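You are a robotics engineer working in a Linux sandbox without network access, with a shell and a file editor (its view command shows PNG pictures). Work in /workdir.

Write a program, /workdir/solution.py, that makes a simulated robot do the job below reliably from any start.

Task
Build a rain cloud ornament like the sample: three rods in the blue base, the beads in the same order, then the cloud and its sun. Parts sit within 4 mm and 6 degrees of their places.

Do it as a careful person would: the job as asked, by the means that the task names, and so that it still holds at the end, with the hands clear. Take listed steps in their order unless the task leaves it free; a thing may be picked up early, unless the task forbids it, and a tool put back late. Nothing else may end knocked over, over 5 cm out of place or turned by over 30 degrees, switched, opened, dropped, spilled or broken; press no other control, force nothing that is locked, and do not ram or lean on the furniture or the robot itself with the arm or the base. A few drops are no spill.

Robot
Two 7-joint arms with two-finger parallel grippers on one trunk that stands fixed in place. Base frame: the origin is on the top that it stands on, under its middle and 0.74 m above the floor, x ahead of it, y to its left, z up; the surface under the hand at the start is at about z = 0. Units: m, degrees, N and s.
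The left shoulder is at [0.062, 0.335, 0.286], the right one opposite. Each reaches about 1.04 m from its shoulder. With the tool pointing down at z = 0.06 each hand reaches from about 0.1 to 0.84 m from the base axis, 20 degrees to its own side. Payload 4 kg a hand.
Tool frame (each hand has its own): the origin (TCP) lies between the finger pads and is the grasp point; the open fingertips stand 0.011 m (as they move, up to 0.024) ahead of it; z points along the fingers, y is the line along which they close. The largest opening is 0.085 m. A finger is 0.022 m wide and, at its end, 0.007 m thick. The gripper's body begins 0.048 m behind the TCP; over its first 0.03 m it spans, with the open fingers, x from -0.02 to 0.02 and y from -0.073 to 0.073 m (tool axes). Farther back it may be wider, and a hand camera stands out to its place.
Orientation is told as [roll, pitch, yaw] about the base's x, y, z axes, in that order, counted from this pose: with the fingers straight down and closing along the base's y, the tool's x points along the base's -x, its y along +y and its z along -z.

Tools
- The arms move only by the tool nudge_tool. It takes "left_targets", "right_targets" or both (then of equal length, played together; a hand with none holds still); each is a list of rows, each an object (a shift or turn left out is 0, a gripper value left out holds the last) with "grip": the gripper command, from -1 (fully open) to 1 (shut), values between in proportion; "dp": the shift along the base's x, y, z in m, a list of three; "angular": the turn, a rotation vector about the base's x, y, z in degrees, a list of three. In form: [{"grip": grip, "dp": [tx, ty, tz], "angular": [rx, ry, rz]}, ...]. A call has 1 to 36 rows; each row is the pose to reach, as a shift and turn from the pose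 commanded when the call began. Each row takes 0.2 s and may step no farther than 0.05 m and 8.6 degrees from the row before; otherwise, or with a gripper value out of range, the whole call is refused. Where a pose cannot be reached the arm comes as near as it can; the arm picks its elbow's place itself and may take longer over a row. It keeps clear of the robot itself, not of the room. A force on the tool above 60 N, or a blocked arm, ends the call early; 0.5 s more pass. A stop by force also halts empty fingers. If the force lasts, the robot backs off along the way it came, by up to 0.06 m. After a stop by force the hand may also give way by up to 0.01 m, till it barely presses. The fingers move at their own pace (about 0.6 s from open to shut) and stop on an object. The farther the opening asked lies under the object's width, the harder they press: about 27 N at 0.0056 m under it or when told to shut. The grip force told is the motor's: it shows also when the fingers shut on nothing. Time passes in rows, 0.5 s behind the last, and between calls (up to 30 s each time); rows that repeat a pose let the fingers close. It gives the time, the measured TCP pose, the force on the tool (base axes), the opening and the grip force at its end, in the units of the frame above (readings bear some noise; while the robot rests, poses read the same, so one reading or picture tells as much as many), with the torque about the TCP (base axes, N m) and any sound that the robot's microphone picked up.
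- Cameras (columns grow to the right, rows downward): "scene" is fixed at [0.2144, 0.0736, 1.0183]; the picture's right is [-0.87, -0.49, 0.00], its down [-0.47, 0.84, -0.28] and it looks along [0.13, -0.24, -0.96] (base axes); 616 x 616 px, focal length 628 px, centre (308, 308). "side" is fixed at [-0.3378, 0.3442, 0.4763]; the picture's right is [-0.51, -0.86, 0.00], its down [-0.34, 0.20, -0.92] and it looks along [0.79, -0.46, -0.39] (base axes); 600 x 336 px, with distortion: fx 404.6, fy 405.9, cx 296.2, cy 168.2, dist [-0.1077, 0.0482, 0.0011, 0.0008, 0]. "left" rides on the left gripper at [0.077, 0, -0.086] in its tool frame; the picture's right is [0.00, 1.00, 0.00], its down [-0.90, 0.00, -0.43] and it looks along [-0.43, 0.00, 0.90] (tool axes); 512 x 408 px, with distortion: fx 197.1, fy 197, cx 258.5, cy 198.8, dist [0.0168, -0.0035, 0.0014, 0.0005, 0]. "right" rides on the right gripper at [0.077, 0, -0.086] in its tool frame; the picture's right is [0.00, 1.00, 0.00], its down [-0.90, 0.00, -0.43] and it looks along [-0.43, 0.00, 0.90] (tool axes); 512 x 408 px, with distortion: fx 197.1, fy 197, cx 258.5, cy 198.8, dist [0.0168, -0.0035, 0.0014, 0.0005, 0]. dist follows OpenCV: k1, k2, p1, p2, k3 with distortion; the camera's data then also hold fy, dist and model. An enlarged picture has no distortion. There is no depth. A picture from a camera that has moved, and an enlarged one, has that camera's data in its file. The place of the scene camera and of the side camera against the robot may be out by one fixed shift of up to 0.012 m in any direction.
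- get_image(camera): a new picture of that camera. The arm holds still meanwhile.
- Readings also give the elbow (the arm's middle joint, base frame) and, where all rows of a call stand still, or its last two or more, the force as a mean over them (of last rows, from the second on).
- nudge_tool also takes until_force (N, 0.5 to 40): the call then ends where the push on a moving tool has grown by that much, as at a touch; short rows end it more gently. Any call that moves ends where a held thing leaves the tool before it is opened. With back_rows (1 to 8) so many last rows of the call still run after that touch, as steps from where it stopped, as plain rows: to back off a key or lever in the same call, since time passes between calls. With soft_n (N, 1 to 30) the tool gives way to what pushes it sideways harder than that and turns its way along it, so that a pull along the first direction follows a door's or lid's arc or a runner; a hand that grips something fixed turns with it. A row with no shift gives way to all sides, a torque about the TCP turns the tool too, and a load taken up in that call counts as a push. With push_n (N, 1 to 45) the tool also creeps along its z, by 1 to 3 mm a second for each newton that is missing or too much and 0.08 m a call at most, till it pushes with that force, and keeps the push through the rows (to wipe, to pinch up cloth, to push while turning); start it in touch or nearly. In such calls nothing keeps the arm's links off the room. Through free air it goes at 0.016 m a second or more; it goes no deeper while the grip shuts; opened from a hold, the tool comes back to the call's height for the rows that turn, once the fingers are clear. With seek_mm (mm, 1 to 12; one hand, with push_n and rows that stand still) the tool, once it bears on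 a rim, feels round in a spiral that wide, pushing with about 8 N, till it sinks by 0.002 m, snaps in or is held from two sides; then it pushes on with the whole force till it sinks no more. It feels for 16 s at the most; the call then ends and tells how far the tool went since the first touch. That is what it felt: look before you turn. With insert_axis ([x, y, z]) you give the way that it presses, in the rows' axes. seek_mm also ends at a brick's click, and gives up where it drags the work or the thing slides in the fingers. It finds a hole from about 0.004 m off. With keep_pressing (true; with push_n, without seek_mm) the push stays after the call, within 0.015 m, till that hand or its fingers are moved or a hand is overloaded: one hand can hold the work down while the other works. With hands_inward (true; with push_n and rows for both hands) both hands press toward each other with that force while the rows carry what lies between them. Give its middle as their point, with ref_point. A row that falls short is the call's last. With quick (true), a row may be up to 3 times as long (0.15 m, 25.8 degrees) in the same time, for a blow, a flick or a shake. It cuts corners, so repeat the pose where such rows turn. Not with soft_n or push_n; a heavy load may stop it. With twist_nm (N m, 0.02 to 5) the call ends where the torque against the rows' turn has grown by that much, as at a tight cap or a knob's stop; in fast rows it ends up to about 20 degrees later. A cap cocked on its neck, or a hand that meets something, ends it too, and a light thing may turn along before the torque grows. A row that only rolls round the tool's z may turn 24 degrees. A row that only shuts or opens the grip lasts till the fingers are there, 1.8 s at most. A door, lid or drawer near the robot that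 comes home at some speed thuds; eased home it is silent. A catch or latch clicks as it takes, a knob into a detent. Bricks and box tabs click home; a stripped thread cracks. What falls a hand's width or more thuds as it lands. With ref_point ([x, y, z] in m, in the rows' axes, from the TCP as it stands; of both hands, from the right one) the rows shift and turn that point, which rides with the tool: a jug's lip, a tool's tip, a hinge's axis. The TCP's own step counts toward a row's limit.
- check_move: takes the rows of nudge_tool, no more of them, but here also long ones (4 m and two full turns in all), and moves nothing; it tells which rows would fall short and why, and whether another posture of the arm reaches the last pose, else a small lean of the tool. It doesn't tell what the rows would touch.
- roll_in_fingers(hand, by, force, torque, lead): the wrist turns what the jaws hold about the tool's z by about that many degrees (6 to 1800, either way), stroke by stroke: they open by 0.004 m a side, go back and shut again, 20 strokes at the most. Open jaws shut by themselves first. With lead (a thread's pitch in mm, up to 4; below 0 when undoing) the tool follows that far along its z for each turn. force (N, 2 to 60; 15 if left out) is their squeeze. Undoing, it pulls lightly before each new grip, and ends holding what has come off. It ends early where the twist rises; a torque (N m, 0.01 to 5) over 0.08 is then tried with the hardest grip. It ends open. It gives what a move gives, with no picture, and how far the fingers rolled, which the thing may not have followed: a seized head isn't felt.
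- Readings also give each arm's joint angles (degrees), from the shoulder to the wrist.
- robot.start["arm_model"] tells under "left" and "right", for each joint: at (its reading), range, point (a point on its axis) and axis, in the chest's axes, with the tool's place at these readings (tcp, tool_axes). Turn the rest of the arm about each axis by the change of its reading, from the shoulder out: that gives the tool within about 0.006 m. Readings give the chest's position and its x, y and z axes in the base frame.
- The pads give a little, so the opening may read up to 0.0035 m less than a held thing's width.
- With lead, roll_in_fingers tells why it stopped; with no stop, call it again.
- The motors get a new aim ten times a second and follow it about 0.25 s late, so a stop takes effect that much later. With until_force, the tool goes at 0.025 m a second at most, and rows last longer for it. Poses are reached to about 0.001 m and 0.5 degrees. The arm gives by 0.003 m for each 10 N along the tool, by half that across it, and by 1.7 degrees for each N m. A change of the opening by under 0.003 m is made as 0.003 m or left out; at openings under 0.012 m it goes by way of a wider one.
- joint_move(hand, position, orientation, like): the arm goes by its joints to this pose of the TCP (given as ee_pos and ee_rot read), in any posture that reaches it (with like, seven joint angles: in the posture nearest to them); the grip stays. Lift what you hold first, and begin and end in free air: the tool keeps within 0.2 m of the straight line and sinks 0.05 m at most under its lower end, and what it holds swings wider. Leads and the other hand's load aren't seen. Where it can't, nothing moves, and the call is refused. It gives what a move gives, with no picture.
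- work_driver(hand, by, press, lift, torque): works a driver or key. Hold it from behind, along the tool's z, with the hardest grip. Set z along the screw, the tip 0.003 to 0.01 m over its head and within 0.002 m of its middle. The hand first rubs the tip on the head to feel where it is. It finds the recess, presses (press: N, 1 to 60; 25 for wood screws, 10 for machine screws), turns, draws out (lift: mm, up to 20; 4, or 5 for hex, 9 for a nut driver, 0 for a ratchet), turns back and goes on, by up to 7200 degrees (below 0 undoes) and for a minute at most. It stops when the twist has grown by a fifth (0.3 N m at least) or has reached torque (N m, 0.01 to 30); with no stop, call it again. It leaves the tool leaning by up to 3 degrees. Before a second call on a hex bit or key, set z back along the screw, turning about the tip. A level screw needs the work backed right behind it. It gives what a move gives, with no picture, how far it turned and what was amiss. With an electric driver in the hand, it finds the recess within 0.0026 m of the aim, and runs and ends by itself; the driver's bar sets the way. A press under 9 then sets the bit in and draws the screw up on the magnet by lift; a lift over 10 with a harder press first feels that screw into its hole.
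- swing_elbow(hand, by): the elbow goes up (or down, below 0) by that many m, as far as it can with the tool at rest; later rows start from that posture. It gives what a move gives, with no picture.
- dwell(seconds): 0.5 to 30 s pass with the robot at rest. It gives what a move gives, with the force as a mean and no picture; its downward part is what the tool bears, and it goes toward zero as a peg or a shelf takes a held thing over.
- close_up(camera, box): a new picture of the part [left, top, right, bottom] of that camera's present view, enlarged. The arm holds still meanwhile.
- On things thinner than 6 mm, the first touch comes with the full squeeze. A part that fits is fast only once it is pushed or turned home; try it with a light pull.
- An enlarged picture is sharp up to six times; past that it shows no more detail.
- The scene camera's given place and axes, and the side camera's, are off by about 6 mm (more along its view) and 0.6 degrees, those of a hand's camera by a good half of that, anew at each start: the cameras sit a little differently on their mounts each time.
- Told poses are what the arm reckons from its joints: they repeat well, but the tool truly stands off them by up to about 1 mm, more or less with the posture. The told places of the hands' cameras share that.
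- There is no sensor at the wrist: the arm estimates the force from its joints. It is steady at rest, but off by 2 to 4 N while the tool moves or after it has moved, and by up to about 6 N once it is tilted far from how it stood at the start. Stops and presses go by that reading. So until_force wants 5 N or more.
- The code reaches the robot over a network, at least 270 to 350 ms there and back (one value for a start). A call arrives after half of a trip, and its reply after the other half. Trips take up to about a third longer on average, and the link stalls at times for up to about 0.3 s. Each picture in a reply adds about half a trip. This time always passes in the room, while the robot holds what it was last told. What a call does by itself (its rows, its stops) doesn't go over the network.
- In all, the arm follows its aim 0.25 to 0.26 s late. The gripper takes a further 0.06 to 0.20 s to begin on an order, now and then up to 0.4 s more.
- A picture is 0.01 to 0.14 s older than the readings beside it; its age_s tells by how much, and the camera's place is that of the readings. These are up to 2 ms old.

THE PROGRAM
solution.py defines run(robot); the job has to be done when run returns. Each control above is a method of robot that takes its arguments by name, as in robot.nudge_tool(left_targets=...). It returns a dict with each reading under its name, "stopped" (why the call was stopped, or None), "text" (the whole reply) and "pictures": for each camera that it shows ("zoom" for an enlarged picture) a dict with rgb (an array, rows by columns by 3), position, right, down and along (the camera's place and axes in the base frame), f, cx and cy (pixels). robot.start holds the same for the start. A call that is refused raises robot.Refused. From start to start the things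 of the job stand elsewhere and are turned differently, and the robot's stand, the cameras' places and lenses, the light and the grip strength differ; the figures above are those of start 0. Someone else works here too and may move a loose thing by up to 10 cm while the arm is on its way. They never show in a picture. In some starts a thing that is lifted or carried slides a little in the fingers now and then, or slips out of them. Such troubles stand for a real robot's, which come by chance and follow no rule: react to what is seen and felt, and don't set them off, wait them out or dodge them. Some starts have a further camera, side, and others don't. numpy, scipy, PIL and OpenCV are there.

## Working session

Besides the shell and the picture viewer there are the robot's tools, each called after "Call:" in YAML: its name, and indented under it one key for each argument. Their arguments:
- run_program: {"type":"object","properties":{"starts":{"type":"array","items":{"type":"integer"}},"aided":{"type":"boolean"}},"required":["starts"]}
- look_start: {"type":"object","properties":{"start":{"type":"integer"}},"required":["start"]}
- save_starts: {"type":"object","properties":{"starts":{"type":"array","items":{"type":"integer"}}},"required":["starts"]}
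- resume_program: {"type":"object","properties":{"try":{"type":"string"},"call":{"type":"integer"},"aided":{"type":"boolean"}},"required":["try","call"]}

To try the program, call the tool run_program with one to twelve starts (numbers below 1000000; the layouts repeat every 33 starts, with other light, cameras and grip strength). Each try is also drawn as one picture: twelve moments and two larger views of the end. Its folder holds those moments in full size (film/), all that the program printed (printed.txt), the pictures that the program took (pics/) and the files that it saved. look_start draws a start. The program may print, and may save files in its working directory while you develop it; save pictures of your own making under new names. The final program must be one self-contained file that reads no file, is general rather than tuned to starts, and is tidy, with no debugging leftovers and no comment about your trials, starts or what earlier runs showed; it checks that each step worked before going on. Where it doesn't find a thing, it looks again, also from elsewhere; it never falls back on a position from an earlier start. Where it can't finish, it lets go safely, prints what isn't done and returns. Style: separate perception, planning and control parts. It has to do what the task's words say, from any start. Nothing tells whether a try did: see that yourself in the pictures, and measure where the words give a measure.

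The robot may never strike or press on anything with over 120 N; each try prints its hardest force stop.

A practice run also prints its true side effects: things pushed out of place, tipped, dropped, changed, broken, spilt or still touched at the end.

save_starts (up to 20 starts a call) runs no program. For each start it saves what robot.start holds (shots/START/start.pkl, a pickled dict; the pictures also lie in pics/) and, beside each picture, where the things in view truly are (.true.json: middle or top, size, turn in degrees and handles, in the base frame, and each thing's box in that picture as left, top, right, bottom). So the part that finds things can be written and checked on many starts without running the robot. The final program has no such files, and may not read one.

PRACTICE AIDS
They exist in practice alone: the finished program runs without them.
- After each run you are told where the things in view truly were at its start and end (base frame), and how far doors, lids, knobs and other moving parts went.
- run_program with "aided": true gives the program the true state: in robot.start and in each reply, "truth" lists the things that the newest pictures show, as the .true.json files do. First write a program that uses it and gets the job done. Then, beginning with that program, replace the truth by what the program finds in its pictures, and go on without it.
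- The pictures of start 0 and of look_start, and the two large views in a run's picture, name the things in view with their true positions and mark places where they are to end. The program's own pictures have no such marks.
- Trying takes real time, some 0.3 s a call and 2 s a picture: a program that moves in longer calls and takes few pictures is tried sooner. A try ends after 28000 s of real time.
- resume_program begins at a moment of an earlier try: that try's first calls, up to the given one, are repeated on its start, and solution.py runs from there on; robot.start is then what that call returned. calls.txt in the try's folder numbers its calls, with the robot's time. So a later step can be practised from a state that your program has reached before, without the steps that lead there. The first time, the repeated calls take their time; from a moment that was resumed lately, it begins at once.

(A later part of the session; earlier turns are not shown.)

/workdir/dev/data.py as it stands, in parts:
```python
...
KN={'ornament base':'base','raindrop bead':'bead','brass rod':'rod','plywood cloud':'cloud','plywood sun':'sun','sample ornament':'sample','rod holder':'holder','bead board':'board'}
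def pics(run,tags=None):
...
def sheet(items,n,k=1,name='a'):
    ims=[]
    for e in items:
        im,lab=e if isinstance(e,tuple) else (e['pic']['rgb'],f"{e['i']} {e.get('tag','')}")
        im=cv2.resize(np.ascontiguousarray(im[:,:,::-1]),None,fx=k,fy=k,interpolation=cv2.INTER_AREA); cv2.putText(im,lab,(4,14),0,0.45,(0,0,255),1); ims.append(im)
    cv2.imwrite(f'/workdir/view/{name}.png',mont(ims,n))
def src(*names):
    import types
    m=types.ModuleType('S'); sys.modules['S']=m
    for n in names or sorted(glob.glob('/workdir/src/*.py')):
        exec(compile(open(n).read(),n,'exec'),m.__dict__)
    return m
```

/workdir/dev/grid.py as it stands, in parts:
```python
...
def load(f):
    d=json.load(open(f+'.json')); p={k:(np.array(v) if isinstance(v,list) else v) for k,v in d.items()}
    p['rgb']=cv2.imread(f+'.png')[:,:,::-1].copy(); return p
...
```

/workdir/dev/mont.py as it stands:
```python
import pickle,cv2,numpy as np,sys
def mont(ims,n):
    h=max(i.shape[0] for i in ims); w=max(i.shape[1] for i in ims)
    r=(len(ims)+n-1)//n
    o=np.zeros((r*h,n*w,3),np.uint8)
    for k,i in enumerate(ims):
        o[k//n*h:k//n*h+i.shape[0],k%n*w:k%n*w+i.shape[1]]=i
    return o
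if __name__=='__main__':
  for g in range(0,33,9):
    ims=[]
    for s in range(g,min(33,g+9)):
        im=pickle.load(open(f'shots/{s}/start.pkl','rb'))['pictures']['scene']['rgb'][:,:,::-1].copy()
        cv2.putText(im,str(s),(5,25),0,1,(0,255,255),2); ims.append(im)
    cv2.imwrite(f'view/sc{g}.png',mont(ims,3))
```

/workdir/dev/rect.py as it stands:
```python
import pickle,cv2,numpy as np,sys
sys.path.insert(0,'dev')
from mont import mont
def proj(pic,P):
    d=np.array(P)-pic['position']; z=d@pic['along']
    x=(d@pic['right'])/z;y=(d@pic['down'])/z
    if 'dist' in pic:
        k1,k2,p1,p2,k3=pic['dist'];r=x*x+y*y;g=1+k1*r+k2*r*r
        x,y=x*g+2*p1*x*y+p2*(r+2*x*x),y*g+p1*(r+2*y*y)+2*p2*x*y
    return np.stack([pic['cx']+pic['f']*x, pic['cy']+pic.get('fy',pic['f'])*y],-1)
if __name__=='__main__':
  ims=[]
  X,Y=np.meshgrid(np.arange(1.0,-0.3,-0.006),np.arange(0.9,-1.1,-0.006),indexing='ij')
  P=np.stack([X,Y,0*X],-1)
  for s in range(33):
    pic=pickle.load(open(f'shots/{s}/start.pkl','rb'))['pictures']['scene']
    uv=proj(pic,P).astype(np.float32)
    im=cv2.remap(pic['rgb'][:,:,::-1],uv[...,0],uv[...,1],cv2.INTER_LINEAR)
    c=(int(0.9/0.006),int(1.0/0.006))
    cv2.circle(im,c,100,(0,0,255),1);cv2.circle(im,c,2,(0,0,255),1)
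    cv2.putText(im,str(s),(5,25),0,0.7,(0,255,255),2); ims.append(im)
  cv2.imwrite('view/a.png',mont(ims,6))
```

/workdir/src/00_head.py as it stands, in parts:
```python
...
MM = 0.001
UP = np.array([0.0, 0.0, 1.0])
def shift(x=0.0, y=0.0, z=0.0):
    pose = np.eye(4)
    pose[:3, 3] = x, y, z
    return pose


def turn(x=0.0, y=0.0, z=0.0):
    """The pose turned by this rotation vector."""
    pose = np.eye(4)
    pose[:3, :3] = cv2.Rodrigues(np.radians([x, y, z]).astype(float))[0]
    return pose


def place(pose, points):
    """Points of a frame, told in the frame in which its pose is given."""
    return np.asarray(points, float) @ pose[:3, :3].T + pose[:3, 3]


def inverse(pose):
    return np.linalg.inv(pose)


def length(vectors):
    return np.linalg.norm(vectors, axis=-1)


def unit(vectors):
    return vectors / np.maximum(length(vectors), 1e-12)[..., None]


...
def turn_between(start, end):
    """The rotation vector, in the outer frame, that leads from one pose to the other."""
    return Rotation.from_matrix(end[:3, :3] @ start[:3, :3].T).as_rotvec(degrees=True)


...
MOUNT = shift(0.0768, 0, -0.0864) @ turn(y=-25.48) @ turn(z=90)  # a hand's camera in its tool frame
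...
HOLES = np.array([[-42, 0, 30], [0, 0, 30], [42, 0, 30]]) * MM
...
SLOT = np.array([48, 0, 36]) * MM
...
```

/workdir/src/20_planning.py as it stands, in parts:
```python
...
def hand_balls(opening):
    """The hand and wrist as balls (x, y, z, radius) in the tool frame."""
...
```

View /workdir/view/a.png

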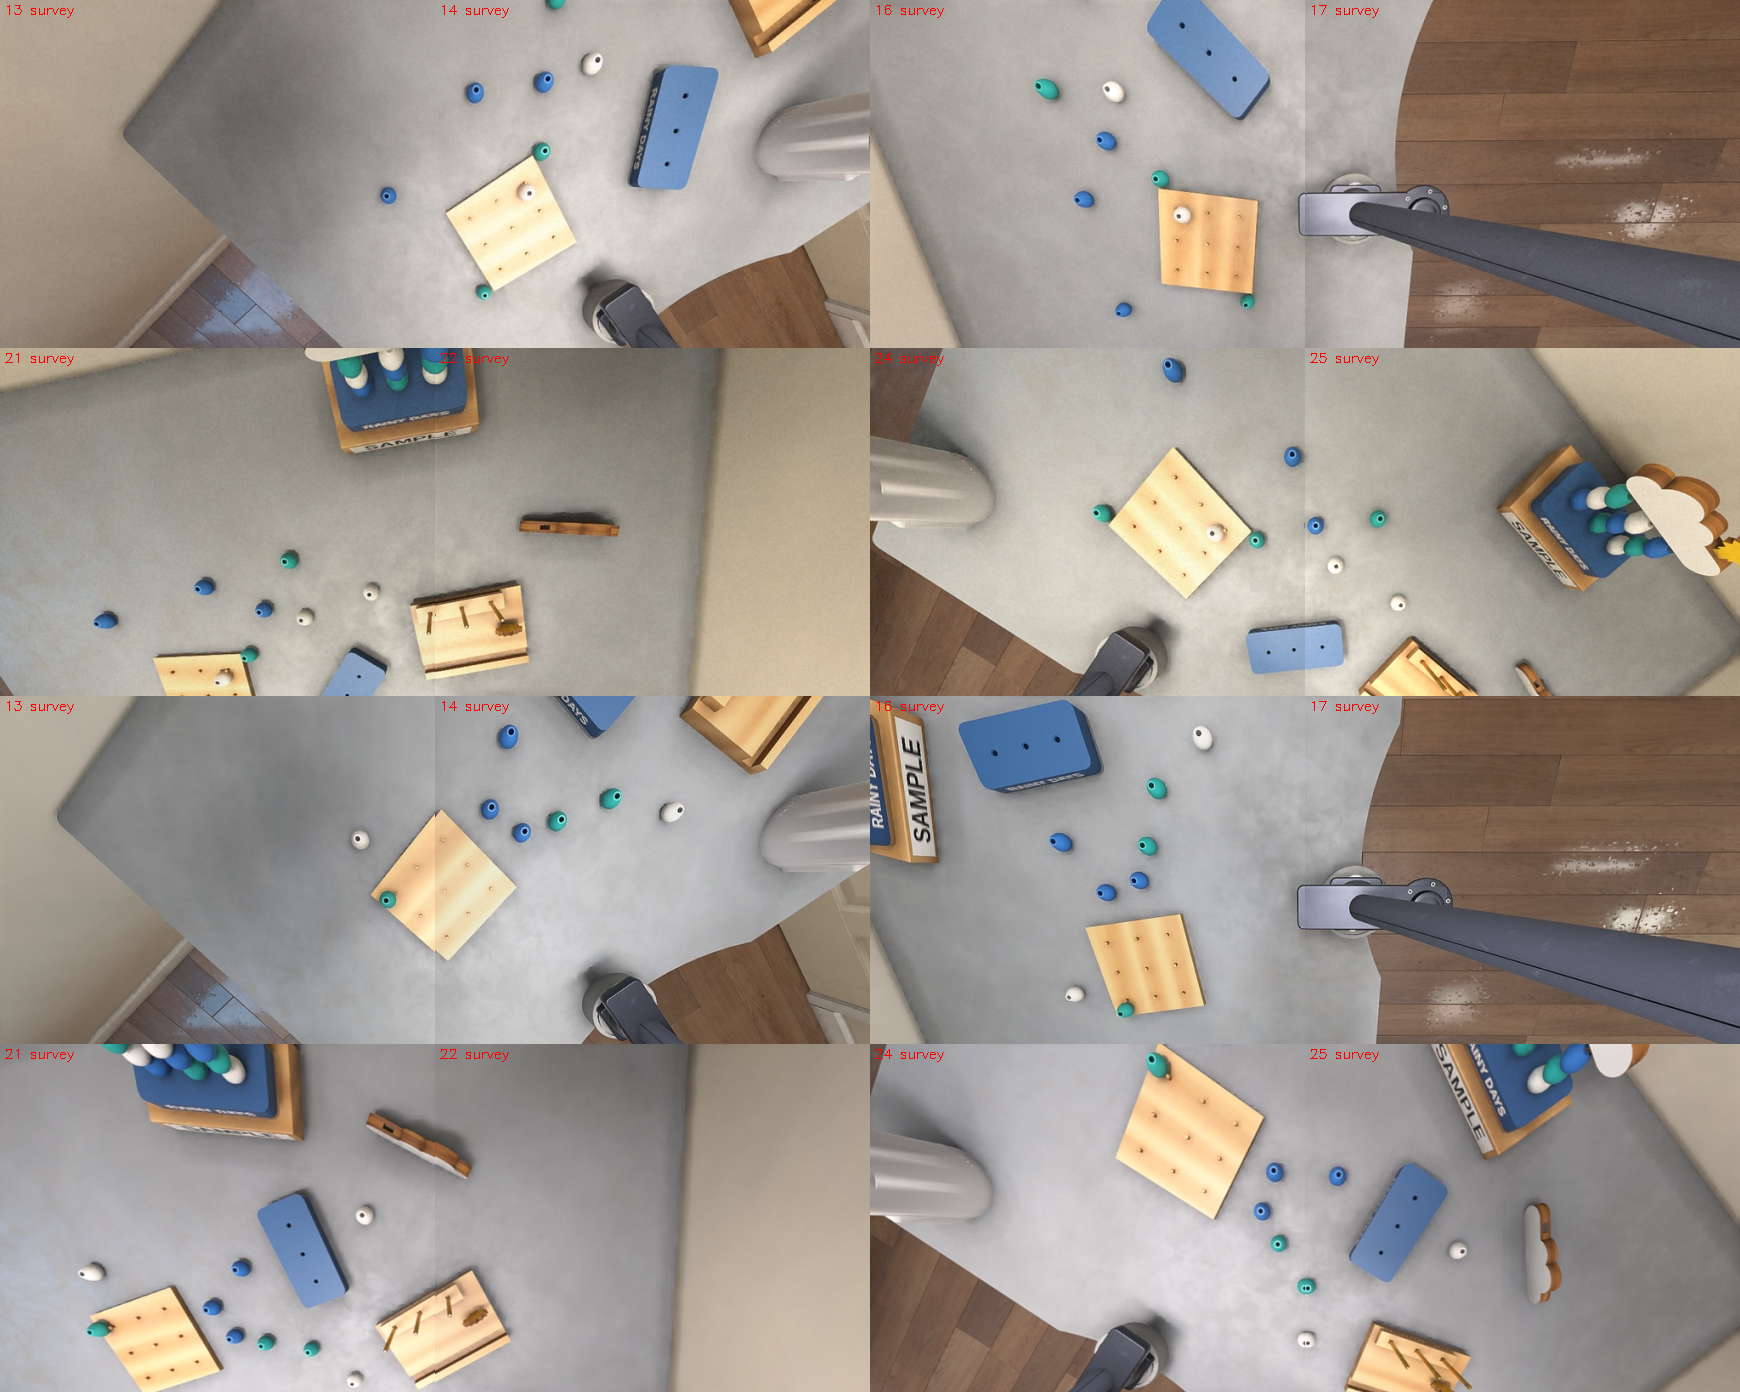

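View /workdir/view/b.png

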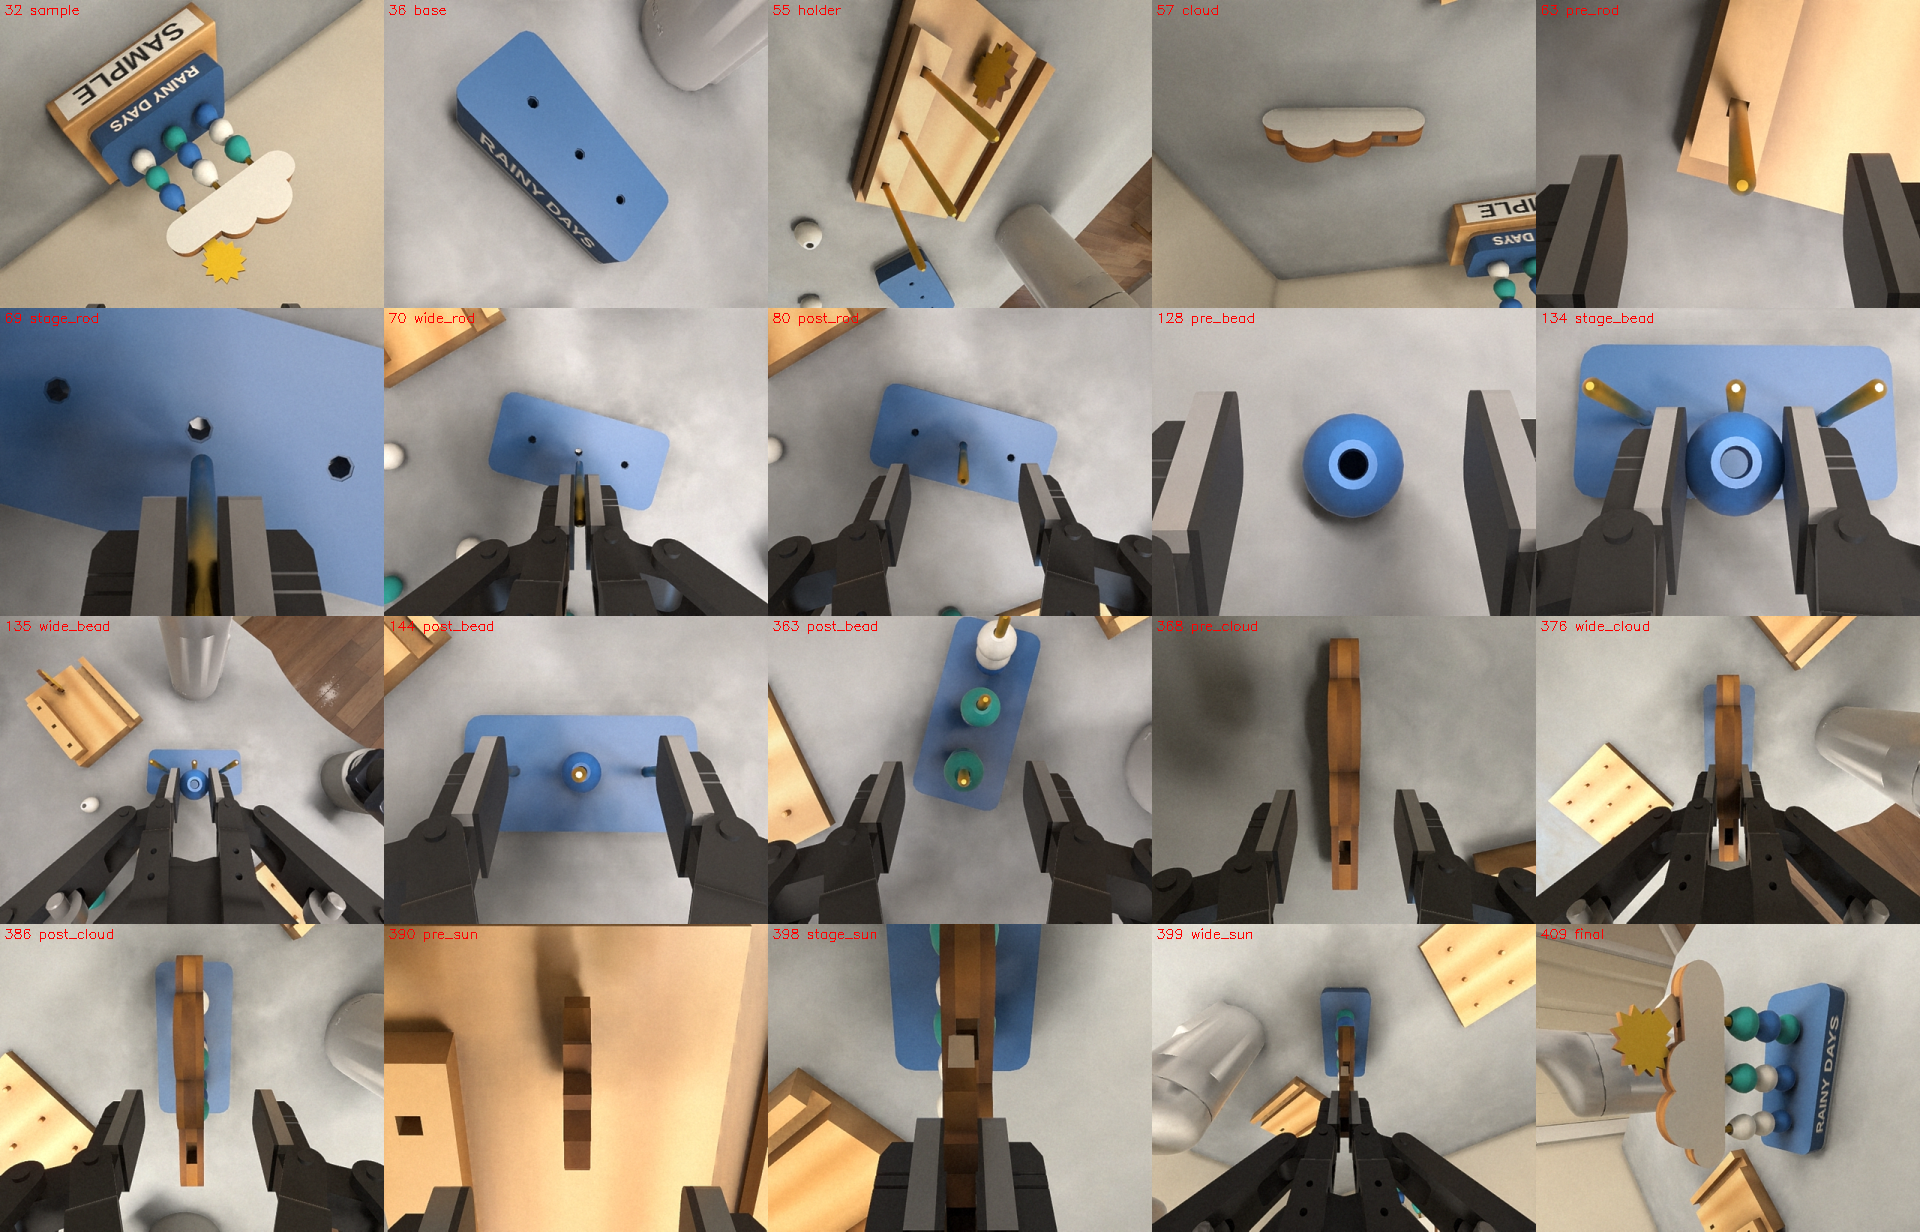

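```bash
cd /workdir && cat > src/05_shapes.py <<'EOF'


@dataclass
class Shape:
    """What a thing shows to a camera.

    An edge row holds a point, the edge's direction and the normals of the two faces that meet
    there; creases are the edges that show even where they are not on the outline. A wall row
    holds a corner and two sides of a face that may hide edges.
    """
    edges: np.ndarray
    creases: np.ndarray
    walls: np.ndarray

    def __add__(self, other):
        return Shape(np.r_[self.edges, other.edges], np.r_[self.creases, other.creases],
                     np.r_[self.walls, other.walls])

    def at(self, pose):
        edges, walls = self.edges @ pose[:3, :3].T, self.walls @ pose[:3, :3].T
        edges[:, 0] += pose[:3, 3]
        walls[:, 0] += pose[:3, 3]
        return Shape(edges, self.creases, walls)

    def between(self, low, high):
        """Only the edges between two heights."""
        kept = (self.edges[:, 0, 2] > low) & (self.edges[:, 0, 2] < high)
        return Shape(self.edges[kept], self.creases[kept], self.walls)


def edge_rows(starts, ends, normals, other_normals, spacing):
    rows = []
    for start, end, *faces in zip(*(np.reshape(a, (-1, 3)) for a in (starts, ends, normals, other_normals))):
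        count = max(1, round(length(end - start) / spacing))
        rows += [((start + (end - start) * (k + 0.5) / count) * MM, unit(end - start), *faces) for k in range(count)]
    return np.array(rows)


def skin(rings, spacing):
    """The closed surface over anticlockwise rings of points (mm), from the lowest ring up."""
    onward = np.roll(rings, -1, axis=1)
    sides = unit(np.cross((onward - rings)[:-1], np.diff(rings, axis=0)))
    cap = np.broadcast_to(UP, sides[:1].shape)
    edges = np.r_[edge_rows(rings, onward, np.r_[-cap, sides], np.r_[sides, cap], spacing),
                  edge_rows(rings[:-1], rings[1:], np.roll(sides, 1, axis=1), sides, spacing)]
    return Shape(edges, (edges[:, 2] * edges[:, 3]).sum(axis=1) < 0.75, np.empty((0, 3, 3)))


def prism(outline, low, high, spacing):
    rings = np.array([np.c_[outline, np.full(len(outline), z)] for z in (low, high)], float)
    shape = skin(rings, spacing)
    shape.walls = np.stack([rings[0], np.roll(rings[0], -1, axis=0) - rings[0], rings[1] - rings[0]], axis=1) * MM
    return shape


def plate(outline, thickness, spacing):
    """A cut-out that stands upright in the x-z plane."""
    return prism(outline, -thickness / 2, thickness / 2, spacing).at(turn(x=90))


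def lathe(profile, sides, spacing):
    return skin(np.array([np.c_[circle(0, 0, r, sides), np.full(sides, z)] for z, r in profile]), spacing)


def rim(outline, height, spacing):
    """The edge of an opening in a top face."""
    ring = np.c_[outline, np.full(len(outline), height)].astype(float)
    up = np.broadcast_to(UP, ring.shape)
    edges = edge_rows(ring, np.roll(ring, -1, axis=0), up, up, spacing)
    return Shape(edges, np.ones(len(edges), bool), np.empty((0, 3, 3)))


def arc(x, y, radius, start, end, count):
    angles = np.radians(np.linspace(start, end, count))
    return np.c_[x + radius * np.cos(angles), y + radius * np.sin(angles)]


def circle(x, y, radius, sides):
    return arc(x, y, radius, 0, 360 - 360 / sides, sides)


def rectangle(left, right, near, far):
    return np.array([(left, near), (right, near), (right, far), (left, far)])


EOF
cat > src/06_models.py <<'EOF'
def make_shapes():
    corners = [(65, 26, 0), (-65, 26, 90), (-65, -26, 180), (65, -26, 270)]
    block = prism(np.vstack([arc(x, y, 10, a, a + 90, 5) for x, y, a in corners]), 0, 30, 4)
    base = sum((rim(circle(x, 0, 3.4, 12), 29.6, 4) for x in HOLES[:, 0] / MM), block)
    rod = lathe([(0, 1.5), (3, 3), (129, 3), (132, 1.5)], 16, 2.5)
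    bead = lathe([(0, 8.5), (3.5, 11.2), (9, 12.5), (15, 11.7), (22, 9), (27, 5.5)], 24, 2.5)
    cloud = plate(np.vstack([arc(54.5, 18, 18, -90, 90, 13), arc(5, 30, 21, 17, 133, 9),
                             arc(-28, 34, 24, 30, 178, 11), arc(-55.5, 17, 17, 85, 270, 13)]), 15, 3)
    points = np.where(np.arange(21) % 2, 19, 15)[:, None] * arc(0, 0, 1, -60 + 0, 240, 21)
    points = np.where(np.arange(21) % 2, 15, 19)[:, None] * arc(0, 0, 1, -60, 240, 21) + (0, 39)
    tab = np.array([(6, 0), (7, 2), (7, 23.5)])
    sun = plate(np.vstack([tab, points, tab[::-1] * (-1, 1)]), 6, 1.5)
    return {
        "base": base,
        "rod": rod,
        "rod tip": rod.between(0.112, 1),
        "bead": bead + rim(circle(0, 0, 3.5, 16), 27, 2),
        "cloud": cloud + rim(rectangle(-7.3, 7.3, -3.4, 3.4), 0, 1.5).at(shift(*SLOT)),
        "sun": sun,
        "board": prism(rectangle(-75, 75, -75, 75), 0, 12, 6),
        "holder": prism(rectangle(-85, 85, -65, 65), 0, 24, 6),
        "sample": prism(rectangle(-90, 90, -50, 50), 0, 40, 6) + block.at(shift(z=0.04)),
    }


SHAPES = make_shapes()
EOF
cat > src/10_fit.py <<'EOF'


# ======================================================================================
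# Perception
# ======================================================================================


@dataclass
class Camera:
    """What has been learnt about a hand's camera: its seat on the hand and its colour cast."""
    mount: np.ndarray
    cast: np.ndarray


def pick_up(image, pixels):
    """The image's values at pixels (rows x columns x 2); zero outside it."""
    pixels = np.clip(pixels, -9, 9999).astype(np.float32)
    return cv2.remap(image, pixels, None, cv2.INTER_LINEAR, borderMode=cv2.BORDER_CONSTANT)


class View:
    """An enlarged picture from a hand's camera, with its edges and colours worked out."""

    def __init__(self, picture, camera, opening):
        told = np.eye(4)
        told[:3] = np.transpose([picture[key] for key in ("right", "down", "along", "position")])
        told[:3, :3] = Rotation.from_matrix(told[:3, :3]).as_matrix()
        self.tool, self.camera = told @ inverse(MOUNT), camera
        self.focal, self.centre = picture["f"], np.array([picture["cx"], picture["cy"]]) - 0.5
        self.rgb = cv2.GaussianBlur(np.float32(picture["rgb"]), (0, 0), 0.9)
        self.size = np.array(self.rgb.shape[1::-1])
        balls = hand_balls(opening)
        self.fingers = balls[balls[:, 2] > -0.075]
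        self._find_edges()

    def _find_edges(self):
        """Keeps each pixel's contrast and the direction across it, the latter at twice its angle."""
        dx, dy = (cv2.Sobel(self.rgb, -1, *order, scale=1 / 8) for order in ((1, 0), (0, 1)))
        xx, yy, xy = (dx * dx).mean(axis=2), (dy * dy).mean(axis=2), (dx * dy).mean(axis=2)
        self.contrast = np.sqrt(xx + yy)
        noise = 2 * np.median(self.contrast) + 0.5
        self.grain = np.dstack([xx - yy, 2 * xy]) / (xx + yy + noise ** 2)[..., None]
        angle = np.arctan2(2 * xy, xx - yy) / 2
        across, pixels = np.dstack([np.cos(angle), np.sin(angle)]), np.dstack(np.indices(angle.shape)[::-1])
        beside = np.maximum(pick_up(self.contrast, pixels + across), pick_up(self.contrast, pixels - across))
        self.crests = (self.contrast >= beside) & (self.contrast > noise)
        self._spread = None, None

    def spread_edges(self, blur):
        """The directions of the edges, spread over about so many pixels."""
        blur = 1.3 ** round(np.log(max(blur, 1)) / np.log(1.3))
        if self._spread[0] != blur:
            field = cv2.GaussianBlur(self.grain * self.crests[..., None], (0, 0), blur) * np.float32(2.5 * blur)
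            self._spread = blur, field / np.maximum(length(field), 1)[..., None]
        return self._spread[1]

    @property
    def pose(self):
        return self.tool @ self.camera.mount

    def project(self, points):
        local = place(inverse(self.pose), points)
        return self.centre + self.focal * local[..., :2] / np.maximum(local[..., 2:], 1e-4)

    def scale(self, point):
        """Pixels per metre at a point."""
        return self.focal / max(place(inverse(self.pose), point)[2], 0.02)

    def frames(self, points, margin=4):
        pixels = self.project(points)
        return ((pixels > margin) & (pixels < self.size - 1 - margin)).all(axis=-1)

    def shows(self, points):
        """Which points are in the picture and not behind the fingers."""
        eye = self.camera.mount[:3, 3]
        rays, balls = place(inverse(self.tool), points) - eye, self.fingers[:, :3] - eye
        along = unit(rays) @ balls.T
        hidden = (length(balls) ** 2 - along ** 2 < self.fingers[:, 3] ** 2) & (along < length(rays)[:, None])
        return self.frames(points) & ~hidden.any(axis=1)

    def tones(self, points):
        """Logarithms of red, green and blue at points (rows x columns x 3), free of colour cast."""
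        return np.log(pick_up(self.rgb, self.project(points)) + 8) - self.camera.cast


def visible_edges(shape, pose, view):
    """The points and directions of the edges that a view shows of a shape at a pose."""
    points, directions, one, other = shape.edges.transpose(1, 0, 2)
    sight = unit(place(inverse(pose), view.pose[:3, 3]) - points)
    facing = np.array([(one * sight).sum(axis=1), (other * sight).sum(axis=1)])
    outline = (facing.max(axis=0) > 0) & (facing.min(axis=0) <= 0)
    seen = np.flatnonzero(outline | shape.creases & (facing.min(axis=0) > 0.1))
    seen = seen[view.shows(place(pose, points[seen]))]
    corners, first, second = shape.walls.transpose(1, 0, 2)
    normals = np.cross(first, second)
    offsets = points[seen, None] - corners
    reach = -(offsets * normals).sum(axis=2) / (sight[seen] @ normals.T + 1e-15)
    hits = offsets + reach[..., None] * sight[seen, None]
    within = [np.abs((hits * side).sum(axis=2) / length(side) ** 2 - 0.5) < 0.5 for side in (first, second)]
    seen = seen[~((reach > 0.5 * MM) & within[0] & within[1]).any(axis=1)]
    return points[seen], directions[seen]


def drawn(view, pose, points, directions):
    """Edges as a view pictures them: pixels, normals, and the normals at twice their angle."""
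    pixels = view.project(place(pose, points))
    along = unit(view.project(place(pose, points + directions * 1e-4)) - pixels)
    x, y = -along[:, 1], along[:, 0]
    return pixels, np.c_[x, y], np.c_[x * x - y * y, 2 * x * y]


def nearest_edges(view, pixels, normals, doubled, reach):
    """How far along each normal the picture has a matching edge, and how clear that is (0 to 1)."""
    steps = np.arange(-np.ceil(reach) - 1, np.ceil(reach) + 2)
    line = pixels[:, None] + steps[:, None] * normals[:, None]
    contrast = pick_up(view.contrast, line)
    clear = np.clip((pick_up(view.grain, line) * doubled[:, None]).sum(axis=2) * 2 - 0.7, 0, 1)[:, 1:-1]
    before, here, after = contrast[:, :-2], contrast[:, 1:-1], contrast[:, 2:]
    clear *= (here >= before) & (here > after)
    offsets = steps[1:-1] + np.clip(0.5 * (after - before) / np.maximum(2 * here - before - after, 1e-6), -1, 1)
    best = np.arange(len(pixels)), (clear * here ** 0.4 * np.exp(-1.5 * (offsets / reach) ** 2)).argmax(axis=1)
    return offsets[best], clear[best]


@dataclass
class Match:
    """A fitted pose, the share of the shape's edges that were found there, and how many were sought."""
    pose: np.ndarray
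    quality: float = 0.0
    count: int = 0


@dataclass
class Freedom:
    """How far a pose is likely to be off: shifts (mm) and turns (degrees) in the axes of a frame."""
    shifts: tuple
    turns: tuple
    frame: np.ndarray = None  # without one, the base's axes at the middle of the shape


RESTING = Freedom((50, 50, 1), (0.2, 0.2, 20))


def best_offset(shape, pose, views, offsets, step):
    """The score of the shift, among offsets about step apart, at which a shape's edges fit best."""
    scores, count = np.zeros(len(offsets)), 0
    for view in views:
        points, directions = visible_edges(shape, pose, view)
        if len(points):
            sparse = slice(None, None, len(points) // 150 + 1)
            doubled = drawn(view, pose, points[sparse], directions[sparse])[2]
            field = view.spread_edges(0.7 * step * view.scale(pose[:3, 3]))
            found = pick_up(field, view.project(place(pose, points[sparse]) + offsets[:, None]))
            scores += (found * doubled).sum(axis=2).mean(axis=1) * len(points)
            count += len(points)
    return scores.max() / (count + 10), offsets[scores.argmax()]


def refine(shape, guess, views, freedom, offset=(0, 0, 0), slack=2 * MM):
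    """Draws a shape, from a guess shifted by offset, onto the edges within slack of it."""
    frame = shift(*place(guess, shape.edges[:, 0].mean(axis=0))) if freedom.frame is None else freedom.frame
    spread = np.r_[np.multiply(freedom.shifts, MM), freedom.turns]
    change = np.r_[offset @ frame[:3, :3], 0, 0, 0] / spread
    local = inverse(frame) @ guess

    def posed(amounts):
        return frame @ shift(*(amounts * spread)[:3]) @ turn(*(amounts * spread)[3:]) @ local

    for narrowing in (1, 1, 0.7, 0.5, 0.3, 0.15, 0, 0):
        pose, nudged = posed(change), [posed(change + nudge) for nudge in np.eye(6) * 1e-4]
        stiffness, pull, found = np.eye(6), -change, []
        for view in views:
            points, directions = visible_edges(shape, pose, view)
            if not len(points):
                continue
            scale = view.scale(place(pose, points.mean(axis=0)))
            reach = 1.5 + scale * (0.2 * MM + slack * narrowing)
            pixels, normals, doubled = drawn(view, pose, points, directions)
            misses, clear = nearest_edges(view, pixels, normals, doubled, reach)
            slopes = ((view.project([place(p, points) for p in nudged]) - pixels) * normals).sum(axis=2) / 1e-4
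            weights = clear / (1 + (2.5 * misses / reach) ** 2) * min(1, 80 / len(points)) * (2 / reach)
            stiffness, pull = stiffness + (slopes * weights) @ slopes.T, pull + slopes @ (weights * misses)
            found += list(clear * np.exp(-(misses / reach * 1.3) ** 4))
        change = change + np.linalg.solve(stiffness, pull)
    return Match(posed(change), np.sum(found) / (len(found) + 5), len(found))


def grid(reach, step, axes=np.eye(3)[:2]):
    """Offsets about step apart along some axes, out to reach (one value, or one for each axis)."""
    spans = [np.arange(-round(r / step), round(r / step) + 1) * step for r in np.broadcast_to(reach, len(axes))]
    return np.array(list(itertools.product(*spans))) @ axes


def locate(shape, guesses, views, freedom, reach, step, axes=np.eye(3)[:2]):
    """The best match of a shape within reach of any of the guessed poses."""
    offsets = grid(reach, step, axes)
    tries = sorted(((*best_offset(shape, guess, views, offsets, step), guess) for guess in guesses),
                   key=lambda attempt: -attempt[0])
    return max((refine(shape, guess, views, freedom, offset, step) for _, offset, guess in tries[:4]),
               key=lambda match: match.quality)
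EOF
cat >> dev/data.py <<'EOF'
def overlay(S,view,items,k=1,raw=None):
    im=cv2.resize(np.clip(view.rgb if raw is None else raw,0,255).astype(np.uint8),None,fx=k,fy=k,interpolation=cv2.INTER_CUBIC)
    for shape,pose in items:
        p,d=S.visible_edges(shape,pose,view)
        if not len(p): continue
        px,n,db=S.drawn(view,pose,p,d); m,c=S.nearest_edges(view,px,n,db,2.5)
        for q,mm,cc in zip(px,m,c):
            cv2.circle(im,tuple(int(v) for v in ((q+.5)*k-.5)*8),8,(0,255,0) if cc>.5 and abs(mm)<1.5 else (255,0,0),-1,cv2.LINE_AA,3)
    return im
def tpose(S,t):
    c=t['centre']; return S.shift(c[0],c[1],t['foot_top_z'][0])@S.turn(z=t['yaw'])
def tru(e,kind): return [t for t in e['truth'] if KN[t['name']]==kind]
EOF
cat dev/mv.py | tail -12; cat dev/grid.py; python -c "
import pickle;print(pickle.load(open('/workdir/dev/mv.pkl','rb')))" | head -8
```

```text
            if len(H)<3:continue
            c=place(inverse(T)@d['base'],HOLES);uv=c[:,:2]/c[:,2:]*p['f']+[p['cx'],p['cy']]
            obs.append((p,T,H[[np.argmin(length(H-u)) for u in uv]]))
        def res(x):
            B=d['base']@shift(*(x[6:9]*MM))@turn(z=x[9]);r=[]
            for p,T,H in obs:
                c=place(inverse(T@D(x))@B,HOLES*[x[10]/42,1,1]); r.append(((c[:,:2]/c[:,2:]*p['f']+[p['cx'],p['cy']]-H)*c[:,2:]/p['f']/MM).ravel())
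            return np.concatenate(r)
        r=least_squares(res,np.r_[np.zeros(10),42.])
        out[s,h]=r.x
        print(s,h,len(obs),'cam',r.x[:6],'base',r.x[6:],'rms %.2f'%np.sqrt(np.mean(r.fun**2)),'told',M[:,:3,3].mean(0)*1000,rv.mean(0),M[:,:3,3].std(0)*1000)
  pickle.dump(out,open('/workdir/dev/mv.pkl','wb'))
import json,cv2,numpy as np,sys
sys.path.insert(0,'/workdir/dev')
from rect import proj
from mont import mont
def load(f):
    d=json.load(open(f+'.json')); p={k:(np.array(v) if isinstance(v,list) else v) for k,v in d.items()}
    p['rgb']=cv2.imread(f+'.png')[:,:,::-1].copy(); return p
def grid(pic,o,u,v,ur,vr,res,step=10):
    U,V=np.meshgrid(np.arange(ur[0],ur[1],res),np.arange(vr[1],vr[0],-res))
    P=np.array(o)+U[...,None]*np.array(u)/1000+V[...,None]*np.array(v)/1000
    uv=(proj(pic,P)-0.5).astype(np.float32)
    im=cv2.remap(pic['rgb'][:,:,::-1],uv[...,0],uv[...,1],cv2.INTER_CUBIC); g=im.copy()
    for a in range(int(np.ceil(ur[0]/step))*step,ur[1],step):
        x=int(round((a-ur[0])/res)); cv2.line(g,(x,0),(x,9999),(0,255,0),1); cv2.putText(im,str(a),(x+1,10),0,0.33,(0,0,255),1);cv2.putText(g,str(a),(x+1,10),0,0.33,(0,0,255),1)
    for a in range(int(np.ceil(vr[0]/step))*step,vr[1],step):
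        y=int(round((vr[1]-a)/res)); cv2.line(g,(0,y),(9999,y),(0,255,0),1); cv2.putText(im,str(a),(1,y-1),0,0.33,(0,0,255),1);cv2.putText(g,str(a),(1,y-1),0,0.33,(0,0,255),1)
    return cv2.addWeighted(im,0.75,g,0.25,0)
{(0, 'left'): array([-1.69171153e+00, -3.77430248e+00,  3.44180342e-01,  3.17952967e-02,
       -2.45888755e-01, -4.75823433e-01,  1.03178066e+00,  1.41194033e-01,
       -1.01463326e+00,  6.01119890e-01,  4.21043704e+01]), (0, 'right'): array([-5.19720494e+00, -1.64728219e+00,  4.41035086e+00, -6.46088502e-01,
       -9.41061595e-02, -2.60844609e-01, -3.76279946e-02, -9.54017746e-01,
       -5.26650261e-01,  7.35814563e-01,  4.19492048e+01]), (8, 'left'): array([-1.56831917, -0.36287983,  6.66882202,  0.338233  , -0.20313063,
       -0.13763643,  0.67964048, -0.59027912, -1.16734858, -0.24739908,
       41.97887183]), (8, 'right'): array([ 4.13968202, -1.52649335,  1.1557709 ,  0.54495943, -0.08433377,
        0.12917597,  1.69517745, -0.36645116,  1.40686765, -0.77843906,
```

```bash
cd /workdir/dev && cat >> data.py <<'EOF'
def refcam(S,s,h):
    x=pickle.load(open('/workdir/dev/mv.pkl','rb'))[s,h]; return S.Camera(S.MOUNT@S.shift(*x[:3]/1000)@S.turn(*x[3:6]),np.zeros(3))
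def rect(S,view,pose,u,v,ur,vr,res,step=10,outline=None):
    U,V=np.meshgrid(np.arange(ur[0],ur[1],res),np.arange(vr[1],vr[0],-res))
    im=S.pick_up(view.rgb,view.project(S.place(pose,(U[...,None]*np.array(u)+V[...,None]*np.array(v))/1000))).astype(np.uint8); g=im.copy()
    for a in range(int(np.ceil(ur[0]/step))*step,ur[1],step):
        x=int(round((a-ur[0])/res)); cv2.line(g,(x,0),(x,9999),(0,255,0),1)
        for i in(im,g): cv2.putText(i,str(a),(x+1,10),0,0.33,(255,0,0),1)
    for a in range(int(np.ceil(vr[0]/step))*step,vr[1],step):
        y=int(round((vr[1]-a)/res)); cv2.line(g,(0,y),(9999,y),(0,255,0),1)
        for i in(im,g): cv2.putText(i,str(a),(1,y-1),0,0.33,(255,0,0),1)
    im=cv2.addWeighted(im,0.78,g,0.22,0)
    if outline is not None:
        for p in outline: cv2.circle(im,(int((p[0]-ur[0])/res*8),int((vr[1]-p[1])/res*8)),8,(255,0,0),-1,cv2.LINE_AA,3)
    return im
def old(run,n):
    import json
    f=glob.glob(f'/workdir/runs/{run}/pics/{n:03d}_*.json')[0]; p=json.load(open(f)); p['rgb']=cv2.imread(f[:-4]+'png')[:,:,::-1].copy(); return p
EOF
python - <<'EOF'
from data import *
S=src(); out=[]
import time
C={h:refcam(S,0,h) for h in('left','right')}
for e in pics('007_start0',['sample','holder','cloud','pre_cloud','base'])[:]:
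    v=S.View(e['pic'],C[e['hand']],e['opening']); k=e['tag'].replace('pre_','')
    g=tpose(S,tru(e,k)[0]); t=time.time()
    m=S.locate(S.SHAPES[k],[g],[v],S.RESTING,0.006,0.001)
    print(e['i'],k,e['hand'],round(m.quality,2),m.count,(S.inverse(g)@m.pose)[:3,3]*1000,S.turn_between(g,m.pose),round(time.time()-t,2))
    if k=='base' and len(out)<3: out.append((rect(S,v,m.pose@S.shift(z=.03),(1,0,0),(0,1,0),(20,85),(-10,42),0.12),k))
    if e['tag']=='cloud':
        sg=np.sign(S.place(S.inverse(g),v.pose[:3,3])[1]); out.append((rect(S,v,g@S.shift(y=sg*.0075),(1,0,0),(0,0,1),(-80,80),(-8,66),0.25,outline=S.SHAPES[k].edges[:,0,::2]*1000),k))
    if e['tag']=='pre_cloud': out.append((rect(S,v,g@S.shift(z=.036),(1,0,0),(0,1,0),(10,80),(-15,15),0.12),k))
    if k=='holder':
        out.append((rect(S,v,g@S.shift(z=.024),(1,0,0),(0,1,0),(-100,100),(-80,80),0.33),k)); out.append((rect(S,v,g@S.shift(z=.04),(1,0,0),(0,1,0),(-100,100),(-80,80),0.33),k));print(S.place(S.inverse(g),v.pose[:3,3]))
    if k=='sample': out.append((overlay(S,v,[(S.SHAPES[k],m.pose),(S.SHAPES['cloud'],m.pose@S.shift(z=.162)),(S.SHAPES['sun'],m.pose@S.shift(.044,0,.184))],1.2),k)); out.append((rect(S,v,m.pose@S.shift(y=-.003),(1,0,0),(0,0,1),(-80,80),(130,250),0.25),k))
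sheet(out,3)
EOF
```

```text
32 sample right 0.8 229 [ 0.3   1.47 -0.47] [-0.04 -0.1   0.55] 0.02
36 base left 0.91 173 [ 1.08 -0.87  0.19] [0.03 0.05 0.67] 0.02
39 base left 0.88 155 [1.53 0.76 0.3 ] [-0.09 -0.    0.43] 0.02
41 base left 0.82 191 [0.37 0.27 0.53] [ 0.13 -0.04  0.49] 0.02
47 base right 0.9 194 [ 0.45 -0.33  0.18] [-0.09  0.05  0.73] 0.02
49 base right 0.87 153 [-0.49 -1.1   0.1 ] [-0.   -0.05  0.69] 0.01
51 base right 0.92 121 [ 0.17 -1.03  0.29] [ 0.03 -0.01  0.69] 0.01
54 holder right 0.87 136 [-1.11  0.02  1.55] [ 0.02 -0.    0.53] 0.01
[-0.01  0.1   0.27]
56 cloud right 0.66 248 [1.   0.3  0.59] [-0.04 -0.08  0.32] 0.02
339 cloud left 0.74 178 [-0.29 -0.6  -0.92] [-0.01 -0.02  0.25] 0.02
```

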